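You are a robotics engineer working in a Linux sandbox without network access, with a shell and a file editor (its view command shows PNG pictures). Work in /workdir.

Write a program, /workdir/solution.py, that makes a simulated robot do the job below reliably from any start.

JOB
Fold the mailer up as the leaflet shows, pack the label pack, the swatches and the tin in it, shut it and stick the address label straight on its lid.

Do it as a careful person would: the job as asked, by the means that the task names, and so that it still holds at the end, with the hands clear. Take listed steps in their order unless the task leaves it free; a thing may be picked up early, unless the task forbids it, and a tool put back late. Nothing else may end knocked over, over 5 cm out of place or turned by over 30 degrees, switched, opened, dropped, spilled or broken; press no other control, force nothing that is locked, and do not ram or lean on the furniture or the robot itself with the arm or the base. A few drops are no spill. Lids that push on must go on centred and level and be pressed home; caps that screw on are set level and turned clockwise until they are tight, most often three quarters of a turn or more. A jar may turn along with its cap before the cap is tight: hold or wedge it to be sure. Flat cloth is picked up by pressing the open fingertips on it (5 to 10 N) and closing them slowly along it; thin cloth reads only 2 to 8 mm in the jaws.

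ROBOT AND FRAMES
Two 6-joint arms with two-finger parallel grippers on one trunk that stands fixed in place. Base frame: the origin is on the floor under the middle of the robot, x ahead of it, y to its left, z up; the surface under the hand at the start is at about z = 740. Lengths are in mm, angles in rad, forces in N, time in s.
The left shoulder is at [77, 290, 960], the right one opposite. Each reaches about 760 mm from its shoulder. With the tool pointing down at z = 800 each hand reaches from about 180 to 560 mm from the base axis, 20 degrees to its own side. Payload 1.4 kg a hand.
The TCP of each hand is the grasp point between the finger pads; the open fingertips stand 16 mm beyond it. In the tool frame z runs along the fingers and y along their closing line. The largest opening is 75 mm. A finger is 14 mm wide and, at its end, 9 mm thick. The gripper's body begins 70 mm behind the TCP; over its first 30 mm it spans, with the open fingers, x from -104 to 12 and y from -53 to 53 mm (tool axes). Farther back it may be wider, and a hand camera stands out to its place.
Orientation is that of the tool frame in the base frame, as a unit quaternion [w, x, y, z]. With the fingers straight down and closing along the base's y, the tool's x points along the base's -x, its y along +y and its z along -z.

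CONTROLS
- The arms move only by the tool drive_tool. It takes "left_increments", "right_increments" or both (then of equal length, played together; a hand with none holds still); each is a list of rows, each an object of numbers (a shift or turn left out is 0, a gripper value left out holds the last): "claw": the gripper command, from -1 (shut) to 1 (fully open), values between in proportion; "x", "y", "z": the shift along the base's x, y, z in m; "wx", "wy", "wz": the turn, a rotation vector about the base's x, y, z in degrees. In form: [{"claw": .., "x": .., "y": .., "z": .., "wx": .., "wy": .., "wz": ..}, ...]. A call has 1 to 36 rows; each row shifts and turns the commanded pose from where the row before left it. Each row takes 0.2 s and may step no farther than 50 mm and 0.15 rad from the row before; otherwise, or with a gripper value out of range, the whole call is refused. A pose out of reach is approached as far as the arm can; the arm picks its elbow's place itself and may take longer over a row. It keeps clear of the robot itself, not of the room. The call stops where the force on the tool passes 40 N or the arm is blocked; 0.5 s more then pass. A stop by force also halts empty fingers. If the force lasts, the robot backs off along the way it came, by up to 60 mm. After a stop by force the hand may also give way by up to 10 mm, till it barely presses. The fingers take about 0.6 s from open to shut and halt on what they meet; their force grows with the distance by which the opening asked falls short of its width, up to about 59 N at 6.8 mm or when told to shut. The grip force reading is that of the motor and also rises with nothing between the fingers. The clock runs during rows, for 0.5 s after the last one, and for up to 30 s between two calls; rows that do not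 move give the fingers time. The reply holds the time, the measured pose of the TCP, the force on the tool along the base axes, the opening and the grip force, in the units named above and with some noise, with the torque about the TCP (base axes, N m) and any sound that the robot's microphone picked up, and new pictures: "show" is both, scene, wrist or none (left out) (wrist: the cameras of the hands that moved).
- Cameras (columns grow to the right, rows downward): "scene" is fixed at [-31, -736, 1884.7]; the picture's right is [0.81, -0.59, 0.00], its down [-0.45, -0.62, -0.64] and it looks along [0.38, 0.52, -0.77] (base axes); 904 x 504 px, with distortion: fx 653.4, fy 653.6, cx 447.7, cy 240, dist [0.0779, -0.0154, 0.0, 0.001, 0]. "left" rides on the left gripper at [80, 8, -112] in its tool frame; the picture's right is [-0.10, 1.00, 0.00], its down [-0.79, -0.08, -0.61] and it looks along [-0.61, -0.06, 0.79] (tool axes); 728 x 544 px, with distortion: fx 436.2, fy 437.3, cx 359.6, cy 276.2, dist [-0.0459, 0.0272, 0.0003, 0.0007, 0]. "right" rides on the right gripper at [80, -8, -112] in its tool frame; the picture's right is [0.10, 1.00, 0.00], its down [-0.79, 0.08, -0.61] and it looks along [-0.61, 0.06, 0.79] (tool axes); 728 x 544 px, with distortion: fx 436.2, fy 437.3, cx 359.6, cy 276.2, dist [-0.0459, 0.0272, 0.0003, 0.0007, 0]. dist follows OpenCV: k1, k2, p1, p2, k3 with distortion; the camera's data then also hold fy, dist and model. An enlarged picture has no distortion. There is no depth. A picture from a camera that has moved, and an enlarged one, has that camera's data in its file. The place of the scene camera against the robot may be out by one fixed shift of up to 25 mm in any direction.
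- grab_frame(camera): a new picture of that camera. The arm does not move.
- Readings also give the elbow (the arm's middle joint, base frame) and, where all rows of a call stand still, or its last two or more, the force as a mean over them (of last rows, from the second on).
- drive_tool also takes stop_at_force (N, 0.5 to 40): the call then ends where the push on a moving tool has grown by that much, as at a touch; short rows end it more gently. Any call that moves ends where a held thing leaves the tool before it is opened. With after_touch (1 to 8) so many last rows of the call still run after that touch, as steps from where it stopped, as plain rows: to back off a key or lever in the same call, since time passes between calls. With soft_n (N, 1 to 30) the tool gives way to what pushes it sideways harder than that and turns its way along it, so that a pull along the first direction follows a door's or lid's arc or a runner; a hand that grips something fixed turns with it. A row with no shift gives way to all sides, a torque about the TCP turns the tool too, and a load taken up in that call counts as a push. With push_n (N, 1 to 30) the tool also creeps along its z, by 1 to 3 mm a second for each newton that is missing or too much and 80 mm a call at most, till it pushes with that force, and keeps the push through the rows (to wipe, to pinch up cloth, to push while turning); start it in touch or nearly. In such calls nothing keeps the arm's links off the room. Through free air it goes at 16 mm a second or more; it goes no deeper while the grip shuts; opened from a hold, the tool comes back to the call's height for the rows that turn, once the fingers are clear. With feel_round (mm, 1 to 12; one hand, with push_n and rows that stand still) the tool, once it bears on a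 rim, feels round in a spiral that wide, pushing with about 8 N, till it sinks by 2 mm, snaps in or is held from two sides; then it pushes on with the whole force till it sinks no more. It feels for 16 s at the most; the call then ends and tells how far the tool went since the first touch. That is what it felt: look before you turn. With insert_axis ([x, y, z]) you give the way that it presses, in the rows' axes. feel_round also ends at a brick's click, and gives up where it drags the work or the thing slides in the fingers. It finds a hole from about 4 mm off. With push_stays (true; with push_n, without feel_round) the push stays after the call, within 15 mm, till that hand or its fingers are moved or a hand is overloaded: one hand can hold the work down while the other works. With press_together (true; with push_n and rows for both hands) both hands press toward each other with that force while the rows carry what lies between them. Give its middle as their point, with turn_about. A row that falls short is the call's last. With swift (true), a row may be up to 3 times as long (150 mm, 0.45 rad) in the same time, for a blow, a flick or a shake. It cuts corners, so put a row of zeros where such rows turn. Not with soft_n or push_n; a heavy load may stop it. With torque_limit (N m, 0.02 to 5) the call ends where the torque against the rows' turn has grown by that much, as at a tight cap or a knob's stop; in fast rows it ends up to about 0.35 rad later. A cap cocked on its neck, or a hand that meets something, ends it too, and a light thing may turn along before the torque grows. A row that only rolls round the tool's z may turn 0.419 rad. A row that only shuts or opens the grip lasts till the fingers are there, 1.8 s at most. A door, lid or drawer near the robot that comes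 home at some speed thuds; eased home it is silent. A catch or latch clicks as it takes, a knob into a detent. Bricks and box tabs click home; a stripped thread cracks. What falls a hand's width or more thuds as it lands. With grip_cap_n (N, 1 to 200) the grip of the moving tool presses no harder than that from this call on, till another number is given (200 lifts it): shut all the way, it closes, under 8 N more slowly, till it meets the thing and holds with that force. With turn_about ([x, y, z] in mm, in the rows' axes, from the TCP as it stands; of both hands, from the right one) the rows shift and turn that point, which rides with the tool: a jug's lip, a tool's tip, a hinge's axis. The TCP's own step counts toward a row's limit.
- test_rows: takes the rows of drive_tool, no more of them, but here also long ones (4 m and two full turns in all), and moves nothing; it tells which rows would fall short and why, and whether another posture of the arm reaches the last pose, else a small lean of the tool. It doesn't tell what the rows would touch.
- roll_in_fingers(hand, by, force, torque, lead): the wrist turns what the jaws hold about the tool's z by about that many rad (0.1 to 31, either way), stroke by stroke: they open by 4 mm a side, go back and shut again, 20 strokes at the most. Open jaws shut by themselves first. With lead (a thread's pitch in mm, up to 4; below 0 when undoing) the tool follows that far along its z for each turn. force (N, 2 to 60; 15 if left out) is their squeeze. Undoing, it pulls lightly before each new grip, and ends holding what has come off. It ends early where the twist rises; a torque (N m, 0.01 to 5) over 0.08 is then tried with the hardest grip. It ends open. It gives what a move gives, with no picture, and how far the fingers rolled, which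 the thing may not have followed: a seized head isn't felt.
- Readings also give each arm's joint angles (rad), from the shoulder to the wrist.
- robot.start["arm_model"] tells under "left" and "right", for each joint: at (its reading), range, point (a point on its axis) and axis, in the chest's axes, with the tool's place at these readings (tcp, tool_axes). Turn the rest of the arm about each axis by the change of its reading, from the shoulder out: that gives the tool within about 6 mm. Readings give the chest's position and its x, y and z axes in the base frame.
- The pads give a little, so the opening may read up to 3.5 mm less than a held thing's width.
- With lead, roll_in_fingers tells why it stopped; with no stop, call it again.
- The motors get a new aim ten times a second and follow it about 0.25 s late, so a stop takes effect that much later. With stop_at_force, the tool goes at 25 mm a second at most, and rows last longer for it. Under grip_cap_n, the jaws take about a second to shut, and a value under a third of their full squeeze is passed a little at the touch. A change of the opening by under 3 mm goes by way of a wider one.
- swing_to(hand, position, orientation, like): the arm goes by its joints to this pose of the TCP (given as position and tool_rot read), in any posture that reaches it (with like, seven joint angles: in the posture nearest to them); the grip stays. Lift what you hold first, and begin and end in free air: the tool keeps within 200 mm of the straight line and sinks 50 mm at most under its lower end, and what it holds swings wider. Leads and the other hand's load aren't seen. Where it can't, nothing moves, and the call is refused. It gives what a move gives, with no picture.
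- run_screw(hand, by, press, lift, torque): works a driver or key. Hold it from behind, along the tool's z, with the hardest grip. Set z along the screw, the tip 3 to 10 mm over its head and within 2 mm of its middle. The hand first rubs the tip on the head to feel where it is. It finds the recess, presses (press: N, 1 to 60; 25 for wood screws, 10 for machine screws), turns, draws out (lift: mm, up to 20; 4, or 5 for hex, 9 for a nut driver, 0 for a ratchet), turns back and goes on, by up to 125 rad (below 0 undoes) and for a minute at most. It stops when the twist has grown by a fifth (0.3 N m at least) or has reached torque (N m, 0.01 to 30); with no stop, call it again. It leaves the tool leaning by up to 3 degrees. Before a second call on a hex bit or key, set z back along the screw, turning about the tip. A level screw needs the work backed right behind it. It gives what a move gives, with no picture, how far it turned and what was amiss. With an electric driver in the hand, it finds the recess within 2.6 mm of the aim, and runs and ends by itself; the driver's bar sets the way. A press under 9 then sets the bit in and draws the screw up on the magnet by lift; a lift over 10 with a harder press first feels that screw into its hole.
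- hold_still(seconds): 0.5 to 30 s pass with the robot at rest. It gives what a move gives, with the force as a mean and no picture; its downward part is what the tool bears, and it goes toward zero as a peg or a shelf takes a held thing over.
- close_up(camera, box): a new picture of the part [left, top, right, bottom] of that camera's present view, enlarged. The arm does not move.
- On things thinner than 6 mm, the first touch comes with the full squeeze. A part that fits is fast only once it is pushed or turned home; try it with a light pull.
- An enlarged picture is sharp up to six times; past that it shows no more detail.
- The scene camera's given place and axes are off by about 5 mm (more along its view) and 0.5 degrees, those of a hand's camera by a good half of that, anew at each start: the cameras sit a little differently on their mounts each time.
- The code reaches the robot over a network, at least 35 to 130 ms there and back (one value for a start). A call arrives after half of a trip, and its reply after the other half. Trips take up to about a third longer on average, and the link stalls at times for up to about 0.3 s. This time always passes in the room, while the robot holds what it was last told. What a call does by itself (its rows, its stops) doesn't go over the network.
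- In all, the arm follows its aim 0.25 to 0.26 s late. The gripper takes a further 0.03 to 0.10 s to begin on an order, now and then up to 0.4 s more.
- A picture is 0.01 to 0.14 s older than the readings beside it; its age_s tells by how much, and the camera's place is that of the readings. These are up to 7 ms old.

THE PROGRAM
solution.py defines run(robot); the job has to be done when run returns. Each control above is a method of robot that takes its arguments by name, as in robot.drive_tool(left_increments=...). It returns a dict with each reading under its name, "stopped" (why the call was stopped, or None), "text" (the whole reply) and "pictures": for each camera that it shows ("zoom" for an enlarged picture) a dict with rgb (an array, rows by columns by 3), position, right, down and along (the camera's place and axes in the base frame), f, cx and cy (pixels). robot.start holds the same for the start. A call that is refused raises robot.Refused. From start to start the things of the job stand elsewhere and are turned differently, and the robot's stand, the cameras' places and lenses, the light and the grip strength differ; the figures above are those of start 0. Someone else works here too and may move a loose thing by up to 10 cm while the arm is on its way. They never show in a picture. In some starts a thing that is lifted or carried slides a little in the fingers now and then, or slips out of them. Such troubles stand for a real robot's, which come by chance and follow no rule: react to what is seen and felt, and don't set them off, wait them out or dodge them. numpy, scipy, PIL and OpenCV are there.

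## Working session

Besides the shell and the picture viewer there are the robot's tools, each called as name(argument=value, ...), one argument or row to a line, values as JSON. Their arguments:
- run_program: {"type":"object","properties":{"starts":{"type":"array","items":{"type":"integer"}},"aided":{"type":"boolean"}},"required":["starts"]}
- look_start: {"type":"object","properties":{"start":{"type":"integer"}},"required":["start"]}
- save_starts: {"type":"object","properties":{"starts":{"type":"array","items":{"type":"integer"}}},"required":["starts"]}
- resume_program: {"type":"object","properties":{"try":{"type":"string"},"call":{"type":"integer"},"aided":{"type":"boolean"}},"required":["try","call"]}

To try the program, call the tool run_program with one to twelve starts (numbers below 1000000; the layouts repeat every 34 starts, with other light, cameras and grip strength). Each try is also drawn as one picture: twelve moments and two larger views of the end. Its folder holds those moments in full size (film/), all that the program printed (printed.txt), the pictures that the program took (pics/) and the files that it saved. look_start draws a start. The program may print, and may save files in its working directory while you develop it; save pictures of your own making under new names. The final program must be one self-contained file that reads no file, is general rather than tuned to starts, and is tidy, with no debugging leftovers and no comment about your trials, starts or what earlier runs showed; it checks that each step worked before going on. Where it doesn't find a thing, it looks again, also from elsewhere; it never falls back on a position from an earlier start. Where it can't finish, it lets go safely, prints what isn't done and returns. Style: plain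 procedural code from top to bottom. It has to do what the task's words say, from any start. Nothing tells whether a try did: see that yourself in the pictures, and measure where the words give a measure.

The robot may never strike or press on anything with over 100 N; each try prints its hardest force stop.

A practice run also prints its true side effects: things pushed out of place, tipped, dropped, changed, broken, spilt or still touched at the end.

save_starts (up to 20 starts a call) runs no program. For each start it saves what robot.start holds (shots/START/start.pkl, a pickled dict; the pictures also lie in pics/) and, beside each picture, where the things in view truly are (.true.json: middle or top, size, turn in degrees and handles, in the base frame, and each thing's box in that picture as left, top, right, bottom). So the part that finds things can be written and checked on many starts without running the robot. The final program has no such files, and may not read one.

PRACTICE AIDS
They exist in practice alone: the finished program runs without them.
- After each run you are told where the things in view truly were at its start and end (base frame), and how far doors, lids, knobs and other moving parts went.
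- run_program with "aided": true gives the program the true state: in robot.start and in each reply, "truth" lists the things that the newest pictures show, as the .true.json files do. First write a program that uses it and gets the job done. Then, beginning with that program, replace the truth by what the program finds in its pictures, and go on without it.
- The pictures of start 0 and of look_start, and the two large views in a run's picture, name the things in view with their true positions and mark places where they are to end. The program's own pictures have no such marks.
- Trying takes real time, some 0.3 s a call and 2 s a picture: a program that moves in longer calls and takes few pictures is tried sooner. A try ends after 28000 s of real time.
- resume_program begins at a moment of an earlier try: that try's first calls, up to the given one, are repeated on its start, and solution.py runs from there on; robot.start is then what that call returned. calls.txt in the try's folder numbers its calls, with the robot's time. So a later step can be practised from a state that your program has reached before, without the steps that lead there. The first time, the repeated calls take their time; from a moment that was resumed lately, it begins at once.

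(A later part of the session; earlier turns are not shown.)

run_program(
  starts=[54,42,36,78,45,50,59,60],
  aided=true,
)

```text
start 54: the program ran to its end; ended at 1250 s after 712 calls; force stops 2, the hardest at 40 N; side effects: none; picture: runs/100_start54/film.png
truly, at the start (base frame, mm): mailer middle [418.0, 111.0, 741.0], turned -90.0 degrees; label pack middle [442.0, 464.0, 748.0], turned 64.0 degrees; mailer inside top [422.0, 111.0, 743.0], turned -90.0 degrees; swatches middle [354.0, 425.0, 748.0], turned -79.0 degrees; tin middle [679.0, -48.0, 748.0], turned 143.0 degrees; address label middle [494.0, -282.0, 815.0], turned -104.0 degrees; mailer left front ear middle [329.0, 232.0, 741.0], turned to -0.0 degrees (shut 90.0, open 0.0); mailer left outer wall middle [418.0, 241.0, 741.0], turned to -0.0 degrees (shut 90.0, open 0.0); mailer left wall top middle [418.0, 276.0, 741.0], turned to 0.0 degrees (shut 90.0, open 0.0); mailer front wall middle [328.0, 111.0, 741.0], turned to 0.0 degrees (shut 90.0, open 0.0); mailer left inner wall middle [417.0, 310.0, 741.0], turned to 0.0 degrees (shut 90.0, open 0.0); mailer left back ear middle [507.0, 233.0, 741.0], turned to 0.0 degrees (shut 90.0, open 0.0); mailer back wall middle [509.0, 112.0, 741.0], turned to -0.0 degrees (shut 90.0, open 0.0); label feeder middle [524.0, -290.0, 777.0], turned -104.0 degrees; mailer right front ear middle [329.0, -10.0, 741.0], turned to -0.0 degrees (shut 90.0, open 0.0); mailer right outer wall middle [418.0, -19.0, 741.0], turned to -0.0 degrees (shut 90.0, open 0.0)
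truly, at the end (base frame, mm): mailer middle [395.0, 73.0, 741.0], turned -102.0 degrees; label pack middle [442.0, 464.0, 748.0], turned 64.0 degrees; mailer inside top [399.0, 72.0, 743.0], turned -102.0 degrees; swatches middle [354.0, 425.0, 748.0], turned -79.0 degrees; address label middle [494.0, -282.0, 815.0], turned -104.0 degrees; mailer left wall top middle [415.0, 166.0, 805.0], turned to 89.2 degrees (shut 90.0, open 0.0); mailer left lid wing middle [488.0, 166.0, 862.0], turned to -1.0 degrees (shut 90.0, open 0.0); mailer left outer wall middle [416.0, 169.0, 773.0], turned to 89.5 degrees (shut 90.0, open 0.0); mailer left inner wall middle [414.0, 162.0, 774.0], turned to 90.2 degrees (shut 90.0, open 0.0); mailer left back ear middle [450.0, 158.0, 774.0], turned to 89.5 degrees (shut 90.0, open 0.0); mailer tuck flap middle [473.0, 56.0, 946.0], turned to 0.1 degrees (shut 90.0, open 0.0); label feeder middle [524.0, -290.0, 777.0], turned -104.0 degrees; mailer front wall middle [337.0, 85.0, 773.0], turned to 90.0 degrees (shut 90.0, open 0.0); mailer right lid wing middle [442.0, -50.0, 862.0], turned to -1.1 degrees (shut 90.0, open 0.0); mailer lid middle [464.0, 58.0, 861.0], turned to -0.3 degrees (shut 90.0, open 0.0); mailer right wall top middle [375.0, -20.0, 805.0], turned to 80.4 degrees (shut 90.0, open 0.0)
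truly, parts that move: mailer left front ear turns from 90 (shut) to 0 (open) degrees: -0 at the start, -62 to 171.4 on the way, 89.5 at the end; mailer left outer wall turns from 90 (shut) to 0 (open) degrees: -0 at the start, -4.6 to 90.5 on the way, 89.5 at the end; mailer left wall top turns from 90 (shut) to 0 (open) degrees: 0 at the start, -0.8 to 89.5 on the way, 89.2 at the end; mailer front wall turns from 90 (shut) to 0 (open) degrees: 0 at the start, 0 to 156.5 on the way, 90 at the end; mailer left inner wall turns from 90 (shut) to 0 (open) degrees: 0 at the start, 0 to 127.9 on the way, 90.2 at the end; mailer left back ear turns from 90 (shut) to 0 (open) degrees: 0 at the start, 0 to 171.5 on the way, 89.5 at the end; mailer back wall turns from 90 (shut) to 0 (open) degrees: -0 at the start, -0.1 to 92.3 on the way, 84.2 at the end; mailer right front ear turns from 90 (shut) to 0 (open) degrees: -0 at the start, -57.4 to 171.7 on the way, 89.5 at the end

start 42: the program ran to its end; ended at 1348 s after 784 calls; force stops 0; side effects: none; picture: runs/100_start42/film.png
truly, at the start (base frame, mm): mailer middle [421.0, -64.0, 741.0], turned -151.0 degrees; label pack middle [375.0, 299.0, 748.0], turned -24.0 degrees; mailer inside top [423.0, -68.0, 743.0], turned -151.0 degrees; swatches middle [365.0, 408.0, 748.0], turned 129.0 degrees; tin middle [386.0, -478.0, 748.0], turned -133.0 degrees; address label middle [575.0, -426.0, 815.0], turned -95.0 degrees; mailer right back ear middle [358.0, -201.0, 741.0], turned to 0.0 degrees (shut 90.0, open 0.0); mailer right lid wing middle [412.0, -275.0, 741.0], turned to 0.0 degrees (shut 90.0, open 0.0); mailer right outer wall middle [307.0, -127.0, 741.0], turned to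 -0.0 degrees (shut 90.0, open 0.0); mailer right wall top middle [277.0, -144.0, 741.0], turned to 0.0 degrees (shut 90.0, open 0.0); mailer right inner wall middle [247.0, -161.0, 741.0], turned to 0.0 degrees (shut 90.0, open 0.0); mailer back wall middle [465.0, -143.0, 741.0], turned to -0.0 degrees (shut 90.0, open 0.0); mailer lid middle [508.0, -221.0, 741.0], turned to -0.0 degrees (shut 90.0, open 0.0); mailer front wall middle [377.0, 15.0, 741.0], turned to 0.0 degrees (shut 90.0, open 0.0); mailer tuck flap middle [549.0, -295.0, 741.0], turned to -0.0 degrees (shut 90.0, open 0.0); mailer right front ear middle [272.0, -45.0, 741.0], turned to -0.0 degrees (shut 90.0, open 0.0)
truly, at the end (base frame, mm): mailer middle [433.0, -13.0, 741.0], turned -77.0 degrees; address label middle [440.0, -33.0, 804.0], turned -78.0 degrees; mailer right wall top middle [454.0, -105.0, 805.0], turned to 77.6 degrees (shut 90.0, open 0.0); mailer right front ear middle [422.0, -113.0, 772.0], turned to 89.5 degrees (shut 90.0, open 0.0); mailer left wall top middle [411.0, 80.0, 805.0], turned to 81.2 degrees (shut 90.0, open 0.0); mailer right outer wall middle [455.0, -108.0, 773.0], turned to 89.7 degrees (shut 90.0, open 0.0); mailer right inner wall middle [454.0, -102.0, 775.0], turned to 102.3 degrees (shut 90.0, open 0.0); mailer right lid wing middle [455.0, -98.0, 779.0], turned to 88.3 degrees (shut 90.0, open 0.0); mailer left outer wall middle [410.0, 83.0, 773.0], turned to 89.6 degrees (shut 90.0, open 0.0); mailer left inner wall middle [412.0, 76.0, 775.0], turned to 98.1 degrees (shut 90.0, open 0.0); mailer right back ear middle [487.0, -98.0, 772.0], turned to 89.5 degrees (shut 90.0, open 0.0); mailer front wall middle [375.0, -26.0, 773.0], turned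 to 89.5 degrees (shut 90.0, open 0.0); mailer tuck flap middle [380.0, -25.0, 772.0], turned to 90.2 degrees (shut 90.0, open 0.0); mailer lid middle [435.0, -12.0, 802.0], turned to 92.7 degrees (shut 90.0, open 0.0); label feeder middle [605.0, -429.0, 777.0], turned -95.0 degrees; mailer back wall middle [490.0, 1.0, 773.0], turned to 89.6 degrees (shut 90.0, open 0.0)
truly, parts that move: mailer right back ear turns from 90 (shut) to 0 (open) degrees: 0 at the start, 0 to 172 on the way, 89.5 at the end; mailer right lid wing turns from 90 (shut) to 0 (open) degrees: 0 at the start, -2.9 to 89.4 on the way, 88.3 at the end; mailer right outer wall turns from 90 (shut) to 0 (open) degrees: -0 at the start, -0.1 to 90.5 on the way, 89.7 at the end; mailer right wall top turns from 90 (shut) to 0 (open) degrees: 0 at the start, -0.7 to 82.4 on the way, 77.6 at the end; mailer right inner wall turns from 90 (shut) to 0 (open) degrees: 0 at the start, -0.2 to 133.9 on the way, 102.3 at the end; mailer back wall turns from 90 (shut) to 0 (open) degrees: -0 at the start, -0.1 to 92.3 on the way, 89.6 at the end; mailer lid turns from 90 (shut) to 0 (open) degrees: -0 at the start, -12.3 to 93.5 on the way, 92.7 at the end; mailer front wall turns from 90 (shut) to 0 (open) degrees: 0 at the start, 0 to 156.6 on the way, 89.5 at the end

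start 36: the program ran to its end; ended at 1218 s after 698 calls; force stops 1, the hardest at 40 N; side effects: none; picture: runs/100_start36/film.png
truly, at the start (base frame, mm): mailer middle [387.0, -35.0, 741.0], turned -2.0 degrees; mailer inside top [387.0, -31.0, 743.0], turned -2.0 degrees; swatches middle [264.0, 316.0, 748.0], turned -52.0 degrees; tin middle [347.0, -352.0, 748.0], turned -81.0 degrees; address label middle [499.0, -375.0, 815.0], turned -55.0 degrees; mailer lid middle [395.0, 144.0, 741.0], turned to -0.0 degrees (shut 90.0, open 0.0); mailer tuck flap middle [398.0, 230.0, 741.0], turned to -0.0 degrees (shut 90.0, open 0.0); mailer left lid wing middle [285.0, 150.0, 741.0], turned to 0.0 degrees (shut 90.0, open 0.0); mailer back wall middle [391.0, 56.0, 741.0], turned to -0.0 degrees (shut 90.0, open 0.0); mailer left front ear middle [262.0, -119.0, 741.0], turned to -0.0 degrees (shut 90.0, open 0.0); mailer left back ear middle [270.0, 59.0, 741.0], turned to 0.0 degrees (shut 90.0, open 0.0); mailer right lid wing middle [505.0, 140.0, 741.0], turned to 0.0 degrees (shut 90.0, open 0.0); mailer front wall middle [383.0, -125.0, 741.0], turned to 0.0 degrees (shut 90.0, open 0.0); mailer left outer wall middle [257.0, -29.0, 741.0], turned to -0.0 degrees (shut 90.0, open 0.0); mailer right back ear middle [512.0, 49.0, 741.0], turned to 0.0 degrees (shut 90.0, open 0.0); mailer left wall top middle [222.0, -28.0, 741.0], turned to -0.0 degrees (shut 90.0, open 0.0)
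truly, at the end (base frame, mm): mailer middle [429.0, -18.0, 741.0], turned -75.0 degrees; address label middle [439.0, -35.0, 804.0], turned -75.0 degrees; mailer right wall top middle [453.0, -110.0, 805.0], turned to 75.8 degrees (shut 90.0, open 0.0); mailer right front ear middle [421.0, -118.0, 772.0], turned to 89.6 degrees (shut 90.0, open 0.0); label feeder middle [524.0, -357.0, 777.0], turned -55.0 degrees; mailer left wall top middle [405.0, 74.0, 805.0], turned to 76.5 degrees (shut 90.0, open 0.0); mailer right outer wall middle [454.0, -113.0, 773.0], turned to 89.8 degrees (shut 90.0, open 0.0); mailer right inner wall middle [452.0, -107.0, 775.0], turned to 104.5 degrees (shut 90.0, open 0.0); mailer right lid wing middle [453.0, -102.0, 778.0], turned to 87.9 degrees (shut 90.0, open 0.0); mailer left outer wall middle [404.0, 77.0, 773.0], turned to 89.8 degrees (shut 90.0, open 0.0); mailer left inner wall middle [406.0, 71.0, 775.0], turned to 103.4 degrees (shut 90.0, open 0.0); mailer right back ear middle [485.0, -102.0, 772.0], turned to 89.6 degrees (shut 90.0, open 0.0); mailer front wall middle [371.0, -33.0, 773.0], turned to 89.0 degrees (shut 90.0, open 0.0); mailer tuck flap middle [380.0, -31.0, 772.0], turned to 98.0 degrees (shut 90.0, open 0.0); mailer lid middle [430.0, -18.0, 802.0], turned to 92.4 degrees (shut 90.0, open 0.0); mailer back wall middle [486.0, -3.0, 773.0], turned to 90.3 degrees (shut 90.0, open 0.0)
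truly, parts that move: mailer lid turns from 90 (shut) to 0 (open) degrees: -0 at the start, -10.3 to 97.4 on the way, 92.4 at the end; mailer tuck flap turns from 90 (shut) to 0 (open) degrees: -0 at the start, -0.2 to 169.5 on the way, 98 at the end; mailer left lid wing turns from 90 (shut) to 0 (open) degrees: 0 at the start, -5.3 to 89 on the way, 88.3 at the end; mailer back wall turns from 90 (shut) to 0 (open) degrees: -0 at the start, -0.1 to 92.3 on the way, 90.3 at the end; mailer left front ear turns from 90 (shut) to 0 (open) degrees: -0 at the start, -63.5 to 171.2 on the way, 89.5 at the end; mailer left back ear turns from 90 (shut) to 0 (open) degrees: 0 at the start, 0 to 172 on the way, 89.5 at the end; mailer right lid wing turns from 90 (shut) to 0 (open) degrees: 0 at the start, -2.2 to 89.4 on the way, 87.9 at the end; mailer front wall turns from 90 (shut) to 0 (open) degrees: 0 at the start, 0 to 156.7 on the way, 89 at the end

start 78: the program ran to its end; ended at 1277 s after 742 calls; force stops 0; side effects: none; picture: runs/100_start78/film.png
truly, at the start (base frame, mm): mailer middle [293.0, -72.0, 741.0], turned -99.0 degrees; label pack middle [514.0, 242.0, 748.0], turned 31.0 degrees; mailer inside top [297.0, -73.0, 743.0], turned -99.0 degrees; swatches middle [457.0, 159.0, 748.0], turned -9.0 degrees; tin middle [560.0, -284.0, 748.0], turned 165.0 degrees; address label middle [506.0, -445.0, 815.0], turned -80.0 degrees; mailer right wall top middle [267.0, -235.0, 741.0], turned to 0.0 degrees (shut 90.0, open 0.0); mailer right inner wall middle [261.0, -269.0, 741.0], turned to 0.0 degrees (shut 90.0, open 0.0); mailer right outer wall middle [272.0, -201.0, 741.0], turned to -0.0 degrees (shut 90.0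, open 0.0); mailer right back ear middle [362.0, -206.0, 741.0], turned to 0.0 degrees (shut 90.0, open 0.0); mailer right front ear middle [186.0, -177.0, 741.0], turned to -0.0 degrees (shut 90.0, open 0.0); mailer right lid wing middle [453.0, -210.0, 741.0], turned to 0.0 degrees (shut 90.0, open 0.0); mailer back wall middle [383.0, -87.0, 741.0], turned to -0.0 degrees (shut 90.0, open 0.0); mailer front wall middle [204.0, -58.0, 741.0], turned to 0.0 degrees (shut 90.0, open 0.0); mailer lid middle [470.0, -101.0, 741.0], turned to -0.0 degrees (shut 90.0, open 0.0); mailer left inner wall middle [325.0, 124.0, 741.0], turned to 0.0 degrees (shut 90.0, open 0.0)
truly, at the end (base frame, mm): mailer middle [418.0, -21.0, 741.0], turned -76.0 degrees; address label middle [429.0, -41.0, 804.0], turned -77.0 degrees; mailer right wall top middle [441.0, -113.0, 805.0], turned to 79.6 degrees (shut 90.0, open 0.0); mailer right front ear middle [409.0, -121.0, 772.0], turned to 89.5 degrees (shut 90.0, open 0.0); mailer left wall top middle [395.0, 71.0, 805.0], turned to 78.2 degrees (shut 90.0, open 0.0); mailer right outer wall middle [441.0, -117.0, 773.0], turned to 89.7 degrees (shut 90.0, open 0.0); mailer right inner wall middle [440.0, -110.0, 775.0], turned to 100.7 degrees (shut 90.0, open 0.0); mailer right lid wing middle [443.0, -105.0, 779.0], turned to 87.9 degrees (shut 90.0, open 0.0); mailer left outer wall middle [394.0, 75.0, 773.0], turned to 89.7 degrees (shut 90.0, open 0.0); mailer left inner wall middle [396.0, 68.0, 775.0], turned to 101.8 degrees (shut 90.0, open 0.0); mailer left lid wing middle [401.0, 65.0, 779.0], turned to 88.3 degrees (shut 90.0, open 0.0); mailer right back ear middle [474.0, -105.0, 773.0], turned to 89.5 degrees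 (shut 90.0, open 0.0); label feeder middle [536.0, -440.0, 777.0], turned -80.0 degrees; mailer front wall middle [360.0, -35.0, 773.0], turned to 89.6 degrees (shut 90.0, open 0.0); mailer tuck flap middle [365.0, -34.0, 772.0], turned to 84.5 degrees (shut 90.0, open 0.0); mailer lid middle [422.0, -20.0, 802.0], turned to 94.7 degrees (shut 90.0, open 0.0)
truly, parts that move: mailer right wall top turns from 90 (shut) to 0 (open) degrees: 0 at the start, -0.8 to 84.2 on the way, 79.6 at the end; mailer right inner wall turns from 90 (shut) to 0 (open) degrees: 0 at the start, 0 to 133.8 on the way, 100.7 at the end; mailer right outer wall turns from 90 (shut) to 0 (open) degrees: -0 at the start, -0.2 to 90.5 on the way, 89.7 at the end; mailer right back ear turns from 90 (shut) to 0 (open) degrees: 0 at the start, 0 to 172 on the way, 89.5 at the end; mailer right front ear turns from 90 (shut) to 0 (open) degrees: -0 at the start, -60 to 170.8 on the way, 89.5 at the end; mailer right lid wing turns from 90 (shut) to 0 (open) degrees: 0 at the start, -4 to 89.7 on the way, 87.9 at the end; mailer back wall turns from 90 (shut) to 0 (open) degrees: -0 at the start, -0.1 to 92.3 on the way, 87.6 at the end; mailer front wall turns from 90 (shut) to 0 (open) degrees: 0 at the start, 0 to 155.4 on the way, 89.6 at the end

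start 45: the program ran to its end; ended at 1267 s after 695 calls; force stops 0; side effects: none; picture: runs/100_start45/film.png
truly, at the start (base frame, mm): mailer middle [441.0, -57.0, 741.0], turned -83.0 degrees; label pack middle [423.0, 314.0, 748.0], turned 87.0 degrees; mailer inside top [445.0, -57.0, 743.0], turned -83.0 degrees; swatches middle [578.0, 320.0, 748.0], turned -114.0 degrees; tin middle [422.0, -369.0, 748.0], turned 1.0 degrees; address label middle [692.0, -259.0, 815.0], turned -72.0 degrees; mailer left front ear middle [338.0, 53.0, 741.0], turned to -0.0 degrees (shut 90.0, open 0.0); mailer left inner wall middle [418.0, 140.0, 741.0], turned to 0.0 degrees (shut 90.0, open 0.0); mailer left wall top middle [422.0, 106.0, 741.0], turned to 0.0 degrees (shut 90.0, open 0.0); mailer left outer wall middle [426.0, 72.0, 741.0], turned to -0.0 degrees (shut 90.0, open 0.0); mailer front wall middle [352.0, -68.0, 741.0], turned to -0.0 degrees (shut 90.0, open 0.0); mailer left back ear middle [515.0, 74.0, 741.0], turned to 0.0 degrees (shut 90.0, open 0.0); mailer back wall middle [531.0, -46.0, 741.0], turned to -0.0 degrees (shut 90.0, open 0.0); mailer left lid wing middle [607.0, 74.0, 741.0], turned to 0.0 degrees (shut 90.0, open 0.0); mailer right front ear middle [367.0, -188.0, 741.0], turned to -0.0 degrees (shut 90.0, open 0.0); mailer right inner wall middle [465.0, -255.0, 741.0], turned to 0.0 degrees (shut 90.0, open 0.0)
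truly, at the end (base frame, mm): mailer middle [427.0, -14.0, 741.0], turned -75.0 degrees; address label middle [431.0, -35.0, 804.0], turned -76.0 degrees; mailer right wall top middle [451.0, -106.0, 805.0], turned to 80.5 degrees (shut 90.0, open 0.0); mailer left wall top middle [403.0, 78.0, 805.0], turned to 80.6 degrees (shut 90.0, open 0.0); mailer right front ear middle [419.0, -114.0, 772.0], turned to 89.5 degrees (shut 90.0, open 0.0); mailer right outer wall middle [452.0, -109.0, 773.0], turned to 89.7 degrees (shut 90.0, open 0.0); mailer left outer wall middle [402.0, 81.0, 773.0], turned to 89.7 degrees (shut 90.0, open 0.0); mailer right inner wall middle [450.0, -103.0, 775.0], turned to 99.8 degrees (shut 90.0, open 0.0); mailer right lid wing middle [451.0, -98.0, 779.0], turned to 87.9 degrees (shut 90.0, open 0.0); mailer left inner wall middle [403.0, 75.0, 775.0], turned to 99.5 degrees (shut 90.0, open 0.0); mailer right back ear middle [482.0, -98.0, 772.0], turned to 89.5 degrees (shut 90.0, open 0.0); mailer front wall middle [369.0, -29.0, 773.0], turned to 89.2 degrees (shut 90.0, open 0.0); mailer tuck flap middle [373.0, -28.0, 772.0], turned to 87.4 degrees (shut 90.0, open 0.0); mailer lid middle [428.0, -14.0, 802.0], turned to 92.1 degrees (shut 90.0, open 0.0); mailer back wall middle [484.0, 1.0, 773.0], turned to 90.2 degrees (shut 90.0, open 0.0); label feeder middle [721.0, -249.0, 777.0], turned -72.0 degrees
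truly, parts that move: mailer left front ear turns from 90 (shut) to 0 (open) degrees: -0 at the start, -64.3 to 172 on the way, 89.5 at the end; mailer left inner wall turns from 90 (shut) to 0 (open) degrees: 0 at the start, -0.4 to 129.2 on the way, 99.5 at the end; mailer left wall top turns from 90 (shut) to 0 (open) degrees: 0 at the start, -0.7 to 85.3 on the way, 80.6 at the end; mailer left outer wall turns from 90 (shut) to 0 (open) degrees: -0 at the start, -0.6 to 90.5 on the way, 89.7 at the end; mailer front wall turns from 90 (shut) to 0 (open) degrees: -0 at the start, -0 to 157.1 on the way, 89.2 at the end; mailer left back ear turns from 90 (shut) to 0 (open) degrees: 0 at the start, -0.2 to 172 on the way, 89.6 at the end; mailer back wall turns from 90 (shut) to 0 (open) degrees: -0 at the start, -0.1 to 92.3 on the way, 90.2 at the end; mailer left lid wing turns from 90 (shut) to 0 (open) degrees: 0 at the start, -3.5 to 89 on the way, 88.2 at the end

start 50: the program ran to its end; ended at 1239 s after 732 calls; force stops 0; side effects: none; picture: runs/100_start50/film.png
truly, at the start (base frame, mm): mailer middle [443.0, -51.0, 741.0], turned -108.0 degrees; label pack middle [632.0, 241.0, 748.0], turned 166.0 degrees; mailer inside top [447.0, -52.0, 743.0], turned -108.0 degrees; swatches middle [427.0, 273.0, 748.0], turned 85.0 degrees; tin middle [677.0, -335.0, 748.0], turned 93.0 degrees; address label middle [446.0, -418.0, 815.0], turned -73.0 degrees; mailer right wall top middle [392.0, -208.0, 741.0], turned to 0.0 degrees (shut 90.0, open 0.0); mailer right inner wall middle [381.0, -240.0, 741.0], turned to 0.0 degrees (shut 90.0, open 0.0); mailer right outer wall middle [403.0, -175.0, 741.0], turned to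 -0.0 degrees (shut 90.0, open 0.0); mailer right front ear middle [321.0, -139.0, 741.0], turned to -0.0 degrees (shut 90.0, open 0.0); mailer right back ear middle [490.0, -194.0, 741.0], turned to 0.0 degrees (shut 90.0, open 0.0); mailer front wall middle [357.0, -23.0, 741.0], turned to 0.0 degrees (shut 90.0, open 0.0); mailer left front ear middle [395.0, 92.0, 741.0], turned to -0.0 degrees (shut 90.0, open 0.0); label feeder middle [475.0, -409.0, 777.0], turned -73.0 degrees; mailer back wall middle [529.0, -79.0, 741.0], turned to -0.0 degrees (shut 90.0, open 0.0); mailer right lid wing middle [580.0, -212.0, 741.0], turned to 0.0 degrees (shut 90.0, open 0.0)
truly, at the end (base frame, mm): mailer middle [432.0, -8.0, 741.0], turned -74.0 degrees; swatches middle [449.0, -6.0, 751.0], turned 16.0 degrees; address label middle [446.0, -418.0, 815.0], turned -73.0 degrees; label feeder middle [475.0, -409.0, 777.0], turned -73.0 degrees; mailer left wall top middle [406.0, 83.0, 805.0], turned to 80.2 degrees (shut 90.0, open 0.0); mailer right wall top middle [458.0, -100.0, 805.0], turned to 80.1 degrees (shut 90.0, open 0.0); mailer right front ear middle [426.0, -109.0, 772.0], turned to 89.5 degrees (shut 90.0, open 0.0); mailer left lid wing middle [411.0, 77.0, 798.0], turned to 88.6 degrees (shut 90.0, open 0.0); mailer right lid wing middle [460.0, -92.0, 798.0], turned to 88.4 degrees (shut 90.0, open 0.0); mailer left outer wall middle [405.0, 86.0, 773.0], turned to 89.6 degrees (shut 90.0, open 0.0); mailer right outer wall middle [459.0, -103.0, 773.0], turned to 89.6 degrees (shut 90.0, open 0.0); mailer right inner wall middle [457.0, -96.0, 775.0], turned to 99.4 degrees (shut 90.0, open 0.0); mailer left inner wall middle [407.0, 80.0, 775.0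], turned to 99.1 degrees (shut 90.0, open 0.0); mailer left back ear middle [441.0, 93.0, 774.0], turned to 89.6 degrees (shut 90.0, open 0.0); mailer tuck flap middle [383.0, -22.0, 809.0], turned to 92.9 degrees (shut 90.0, open 0.0); mailer front wall middle [374.0, -25.0, 773.0], turned to 88.4 degrees (shut 90.0, open 0.0)
truly, parts that move: mailer right wall top turns from 90 (shut) to 0 (open) degrees: 0 at the start, -0.5 to 82.7 on the way, 80.1 at the end; mailer right inner wall turns from 90 (shut) to 0 (open) degrees: 0 at the start, 0 to 133.1 on the way, 99.4 at the end; mailer right outer wall turns from 90 (shut) to 0 (open) degrees: -0 at the start, -0.5 to 90.5 on the way, 89.6 at the end; mailer right front ear turns from 90 (shut) to 0 (open) degrees: -0 at the start, -65.4 to 172 on the way, 89.5 at the end; mailer right back ear turns from 90 (shut) to 0 (open) degrees: 0 at the start, 0 to 172 on the way, 89.5 at the end; mailer front wall turns from 90 (shut) to 0 (open) degrees: 0 at the start, 0 to 157.3 on the way, 88.4 at the end; mailer left front ear turns from 90 (shut) to 0 (open) degrees: -0 at the start, -59.1 to 171.6 on the way, 89.5 at the end; mailer back wall turns from 90 (shut) to 0 (open) degrees: -0 at the start, -0.2 to 92.3 on the way, 83.5 at the end

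start 59: the program ran to its end; ended at 1257 s after 740 calls; force stops 0; side effects: none; picture: runs/100_start59/film.png
truly, at the start (base frame, mm): mailer middle [468.0, -81.0, 741.0], turned -71.0 degrees; label pack middle [528.0, 247.0, 748.0], turned -123.0 degrees; mailer inside top [472.0, -80.0, 743.0], turned -71.0 degrees; swatches middle [633.0, 225.0, 748.0], turned -53.0 degrees; tin middle [465.0, -340.0, 748.0], turned 47.0 degrees; address label middle [708.0, -465.0, 815.0], turned -65.0 degrees; mailer right front ear middle [423.0, -225.0, 741.0], turned to -0.0 degrees (shut 90.0, open 0.0); mailer left inner wall middle [403.0, 107.0, 741.0], turned to 0.0 degrees (shut 90.0, open 0.0); mailer right inner wall middle [533.0, -269.0, 741.0], turned to 0.0 degrees (shut 90.0, open 0.0)
truly, at the end (base frame, mm): mailer middle [438.0, -18.0, 741.0], turned -77.0 degrees; address label middle [440.0, -43.0, 803.0], turned -77.0 degrees; mailer right wall top middle [460.0, -110.0, 805.0], turned to 75.7 degrees (shut 90.0, open 0.0); mailer right front ear middle [427.0, -118.0, 773.0], turned to 89.5 degrees (shut 90.0, open 0.0); mailer left wall top middle [416.0, 75.0, 805.0], turned to 76.8 degrees (shut 90.0, open 0.0); mailer right outer wall middle [461.0, -114.0, 773.0], turned to 89.8 degrees (shut 90.0, open 0.0); mailer right inner wall middle [459.0, -107.0, 775.0], turned to 104.4 degrees (shut 90.0, open 0.0); mailer right lid wing middle [460.0, -103.0, 779.0], turned to 88.0 degrees (shut 90.0, open 0.0); mailer left outer wall middle [416.0, 78.0, 773.0], turned to 89.7 degrees (shut 90.0, open 0.0); mailer left inner wall middle [417.0, 71.0, 775.0], turned to 102.9 degrees (shut 90.0, open 0.0);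 mailer left lid wing middle [419.0, 68.0, 779.0], turned to 88.5 degrees (shut 90.0, open 0.0); mailer right back ear middle [491.0, -103.0, 771.0], turned to 89.6 degrees (shut 90.0, open 0.0); mailer front wall middle [379.0, -32.0, 773.0], turned to 87.6 degrees (shut 90.0, open 0.0); mailer tuck flap middle [388.0, -30.0, 772.0], turned to 96.7 degrees (shut 90.0, open 0.0); mailer lid middle [439.0, -18.0, 802.0], turned to 92.0 degrees (shut 90.0, open 0.0); mailer back wall middle [495.0, -4.0, 773.0], turned to 90.5 degrees (shut 90.0, open 0.0)
truly, parts that move: mailer right front ear turns from 90 (shut) to 0 (open) degrees: -0 at the start, -60.3 to 172 on the way, 89.5 at the end; mailer left inner wall turns from 90 (shut) to 0 (open) degrees: 0 at the start, 0 to 123.8 on the way, 102.9 at the end; mailer right inner wall turns from 90 (shut) to 0 (open) degrees: 0 at the start, 0 to 131.2 on the way, 104.4 at the end; mailer right wall top turns from 90 (shut) to 0 (open) degrees: 0 at the start, -0.4 to 81.7 on the way, 75.7 at the end; mailer right outer wall turns from 90 (shut) to 0 (open) degrees: -0 at the start, -0.2 to 90.7 on the way, 89.8 at the end; mailer front wall turns from 90 (shut) to 0 (open) degrees: 0 at the start, 0 to 157.3 on the way, 87.6 at the end; mailer left wall top turns from 90 (shut) to 0 (open) degrees: 0 at the start, 0 to 82.3 on the way, 76.8 at the end; mailer left outer wall turns from 90 (shut) to 0 (open) degrees: -0 at the start, -0.6 to 90.5 on the way, 89.7 at the end

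start 60: the program ran to its end; ended at 1296 s after 734 calls; force stops 1, the hardest at 40 N; side effects: none; picture: runs/100_start60/film.png
truly, at the start (base frame, mm): mailer middle [348.0, 82.0, 741.0], turned -118.0 degrees; label pack middle [424.0, 370.0, 748.0], turned -30.0 degrees; mailer inside top [352.0, 80.0, 743.0], turned -118.0 degrees; swatches middle [270.0, 390.0, 748.0], turned 76.0 degrees; tin middle [368.0, -191.0, 748.0], turned 6.0 degrees; address label middle [545.0, -347.0, 815.0], turned -58.0 degrees; mailer left front ear middle [328.0, 231.0, 741.0], turned to -0.0 degrees (shut 90.0, open 0.0); mailer left outer wall middle [410.0, 196.0, 741.0], turned to -0.0 degrees (shut 90.0, open 0.0); mailer left wall top middle [427.0, 227.0, 741.0], turned to 0.0 degrees (shut 90.0, open 0.0); mailer left inner wall middle [443.0, 257.0, 741.0], turned to 0.0 degrees (shut 90.0, open 0.0); mailer front wall middle [269.0, 125.0, 741.0], turned to 0.0 degrees (shut 90.0, open 0.0); mailer left back ear middle [484.0, 146.0, 741.0], turned to 0.0 degrees (shut 90.0, open 0.0); mailer back wall middle [428.0, 39.0, 741.0], turned to -0.0 degrees (shut 90.0, open 0.0); mailer left lid wing middle [559.0, 93.0, 741.0], turned to 0.0 degrees (shut 90.0, open 0.0); mailer right front ear middle [212.0, 18.0, 741.0], turned to -0.0 degrees (shut 90.0, open 0.0); mailer right outer wall middle [287.0, -33.0, 741.0], turned to -0.0 degrees (shut 90.0, open 0.0)
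truly, at the end (base frame, mm): mailer middle [437.0, -20.0, 741.0], turned -76.0 degrees; address label middle [448.0, -37.0, 804.0], turned -76.0 degrees; mailer right front ear middle [425.0, -121.0, 775.0], turned to 90.0 degrees (shut 90.0, open 0.0); mailer right wall top middle [461.0, -112.0, 805.0], turned to 77.2 degrees (shut 90.0, open 0.0); mailer left wall top middle [414.0, 72.0, 805.0], turned to 77.0 degrees (shut 90.0, open 0.0); mailer right outer wall middle [462.0, -115.0, 773.0], turned to 89.7 degrees (shut 90.0, open 0.0); mailer right inner wall middle [460.0, -109.0, 775.0], turned to 102.8 degrees (shut 90.0, open 0.0); mailer left outer wall middle [413.0, 75.0, 773.0], turned to 89.7 degrees (shut 90.0, open 0.0); mailer left front ear middle [378.0, 63.0, 775.0], turned to 90.0 degrees (shut 90.0, open 0.0); mailer right lid wing middle [468.0, -103.0, 779.0], turned to 88.2 degrees (shut 90.0, open 0.0); mailer left inner wall middle [415.0, 69.0, 775.0], turned to 102.7 degrees (shut 90.0, open 0.0); mailer left lid wing middle [425.0, 67.0, 779.0], turned to 88.5 degrees (shut 90.0, open 0.0); mailer left back ear middle [449.0, 81.0, 775.0], turned to 89.9 degrees (shut 90.0, open 0.0); label feeder middle [571.0, -331.0, 777.0], turned -58.0 degrees; mailer right back ear middle [496.0, -103.0, 775.0], turned to 89.9 degrees (shut 90.0, open 0.0); mailer front wall middle [376.0, -36.0, 772.0], turned to 82.9 degrees (shut 90.0, open 0.0)
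truly, parts that move: mailer left front ear turns from 90 (shut) to 0 (open) degrees: -0 at the start, -59.9 to 171.3 on the way, 90 at the end; mailer left outer wall turns from 90 (shut) to 0 (open) degrees: -0 at the start, -0.2 to 90.4 on the way, 89.7 at the end; mailer left wall top turns from 90 (shut) to 0 (open) degrees: 0 at the start, 0 to 84.4 on the way, 77 at the end; mailer left inner wall turns from 90 (shut) to 0 (open) degrees: 0 at the start, -0.2 to 129.4 on the way, 102.7 at the end; mailer front wall turns from 90 (shut) to 0 (open) degrees: 0 at the start, 0 to 156.9 on the way, 82.9 at the end; mailer left back ear turns from 90 (shut) to 0 (open) degrees: 0 at the start, 0 to 172 on the way, 89.9 at the end; mailer back wall turns from 90 (shut) to 0 (open) degrees: -0 at the start, -0 to 92.3 on the way, 83.1 at the end; mailer left lid wing turns from 90 (shut) to 0 (open) degrees: 0 at the start, -3.4 to 89 on the way, 88.5 at the end
```

```bash
cd /workdir && ./ov 100 | head -100
```

```text
## 36 (layout 2)
   [46 65s] survey 21 edge 192 first [370. -25.] 0 50 second [365. 20.] -94 [5, 4, 4, 5]
   [668 1166s] final label 0.81 [ 4.1 4.1 -8.1] -1.1
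   [693 1208s] final label 0.82 [ 2.7 4.4 -5.5] -0.1
   [697 1213s] SAID The mailer is folded, packed, shut and labelled.
   [698 1213s] END F=89 B=90 L=92 T=98 lP=76 lW~88 rP=76 rW=88 box=[429, -18, 741],-75,t0
    label-goal [-1.2  4.3 64. ] 0.0 [61. 66.]
## 42 (layout 8)
   [46 63s] survey 19 edge 196 first [385. 25.] 180 0 second [375. -70.] -100 [1, 2, 2, 2]
   [752 1297s] final label 0.88 [ 2.9 1.5 -2.5] -0.5
   [777 1337s] final label 0.84 [ 4.1 -0.4 -4.2] -1.3
   [781 1341s] SAID Giving up: the lid is not all the way down. Not done: stick the address label on.
   [784 1348s] END F=90 B=90 L=93 T=90 lP=81 lW~89 rP=78 rW=88 box=[433, -13, 741],-77,t0
    label-goal [ 1.6  0.1 64. ] -1.0 [62. 66.]
## 45 (layout 11)
   [46 67s] survey 21 edge 348 first [430. -25.] 0 0 second [415. -20.] -94 [3, 1, 3, 3]
   [665 1215s] final label 0.92 [ 0.8 -0.1 0.3] -0.3
   [690 1258s] final label 0.82 [ 2.7 1. -1.2] -0.3
   [694 1263s] SAID The mailer is folded, packed, shut and labelled.
   [695 1263s] END F=89 B=90 L=92 T=87 lP=81 lW~88 rP=80 rW=88 box=[427, -14, 741],-75,t0
    label-goal [ 1.1 -2.5 64. ] -1.0 [61. 66.]
## 50 (layout 16)
   [46 63s] survey 21 edge 296 first [400. 25.] 180 0 second [385. -10.] -94 [3, 2, 2, 57]
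   [687 1160s] TROUBLE stick_label () the right hand cannot reach [ 563. -404. 882.]
   [699 1181s] TROUBLE stick_label () the right hand cannot reach [ 563. -403. 882.]
   [711 1202s] TROUBLE stick_label () the right hand cannot reach [ 563. -403. 882.]
   [723 1224s] TROUBLE stick_label () the right hand cannot reach [ 563. -403. 882.]
   [729 1230s] SAID Giving up: could not lay the address label on the lid. Not done: stick the address label on.
   [732 1239s] END F=88 B~84 L~80 T=93 lP=80 lW=89 rP=80 rW=88 box=[432, -8, 741],-74,t0
## 54 (layout 20)
   [46 63s] survey 20 edge 300 first [385. 35.] 0 0 second [385. 80.] -100 [2, 3, 4, 2]
   [525 936s] TROUBLE fold_side (-1,) a side wall did not lock
   [619 1084s] TROUBLE fold_side (-1,) a side wall did not lock
   [702 1219s] TROUBLE fold_side (-1,) a side wall did not lock
   [709 1234s] SAID Giving up: could not lock a side wall. Not done: fold the mailer, pack it, shut it, stick the address label on.
   [712 1250s] END F=90 B~84 lP=89 lW=-1 rP=80 rW=-1 box=[395, 73, 741],-102,t0
## 59 (layout 25)
   [46 62s] survey 21 edge 344 first [430. -45.] 0 0 second [415. -20.] -94 [3, 4, 0, 2]
   [545 936s] TROUBLE fold_tuck () the right hand cannot reach [489. -26. 982.]
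   [710 1208s] final label 1.0 [ 3.9 -3.1 -0.3] -0.1
   [735 1249s] final label 0.91 [ 5. -3.6 -0.9] -0.3
   [739 1253s] SAID The mailer is folded, packed, shut and labelled.
   [740 1253s] END F=88 B=90 L=92 T=97 lP=77 lW=88 rP=76 rW=88 box=[438, -18, 741],-77,t0
    label-goal [ 4.6 -4.6 63. ] 0.0 [61. 66.]
## 60 (layout 26)
   [46 65s] survey 22 edge 196 first [400. 25.] 180 0 second [375. 30.] -94 [4, 4, 4, 4]
   [704 1240s] final label 0.92 [ 0.6 -1.4 -0.9] -1.2
   [729 1285s] final label 0.91 [ 1.8 -2.4 -2.4] -0.7
   [733 1290s] SAID The mailer is folded, packed, shut and labelled.
   [734 1290s] END F=83 B~83 L~99 T~88 lP=77 lW=88 rP=77 rW=88 box=[437, -20, 741],-76,t0
    label-goal [-1.1 -2.7 64. ] 0.0 [61. 66.]
## 78 (layout 10)
   [46 64s] survey 19 edge 196 first [400. 25.] 180 0 second [385. -20.] -100 [1, 3, 3, 2]
   [712 1228s] final label 1.0 [2.2 1.8 0.4] -1.1
   [737 1268s] final label 0.91 [1.4 2.4 0.5] -0.5
   [741 1273s] SAID The mailer is folded, packed, shut and labelled.
   [742 1273s] END F=90 B~88 L=95 T=84 lP=78 lW=88 rP=80 rW=88 box=[418, -21, 741],-76,t0
    label-goal [ 2.1  1.7 64. ] -1.0 [62. 66.]
```

```bash
cd /workdir && cat sl && cat ov && wc -l src/* && ls runs | tail -20
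```

```text
#!/bin/bash
awk -v a=$2 -v b=$3 '{n=substr($1,2)+0} n>=a && n<=b' /workdir/runs/$1/log.txt | sed -E "${5:-s/ [lr][fb]e.\S+| [lr][OIP].\S+//g}" | cut -c1-${4:-190}
#!/usr/bin/env python3
"""ov RUN [all]: one-screen overview of the runs' logs"""
import sys,glob,re,collections
for d in sorted(glob.glob(f'/workdir/runs/{sys.argv[1]}*'),key=lambda d:int(d.split('start')[-1])):
    L=open(d+'/log.txt').read().split('\n'); s=int(d.split('start')[-1]); print('##',s,f'(layout {s%34})'); held=0
    for l in L:
        if 'held thing' in l: held+=1; continue
        if '~ stopped' in l or 'stops so far' in l or 'out of reach' in l and 'short by' not in l or 'times; it has' in l or '~ heard: click' in l: continue
        if re.search('survey|TROUBLE|EXC|SAID|SEEK|thud|crack|short by|final label|slide stopped| END|inside.*None',l) or len(sys.argv)>2 and re.search(sys.argv[2],l):
            l=l.replace('the arm was stopped: ','').replace('the force on the tool passed its limit at ','').replace('out of reach, approached as far as the arm can','')
            if ' END' in l: l=re.sub(r' [lr][fb]e.\S+| [lr][OI].\S+','',l)
            print('  ',l[:150].replace('  ',' '))
    g=[l for l in L if 'label-goal' in l]
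    if g: print('   ',g[-1].split(']',1)[1].strip())
    348 src/a_core.py
     59 src/b_card.py
    286 src/b_vis.py
    105 src/b_wthings.py
    170 src/b_x_state.py
    187 src/c_act.py
     93 src/c_plan.py
    174 src/c_things.py
    377 src/d_fold.py
    184 src/dev.py
    172 src/e_lid.py
    176 src/f_label.py
    154 src/g_main.py
      0 src/old
   2485 totalwc: src/old: Is a directory
```

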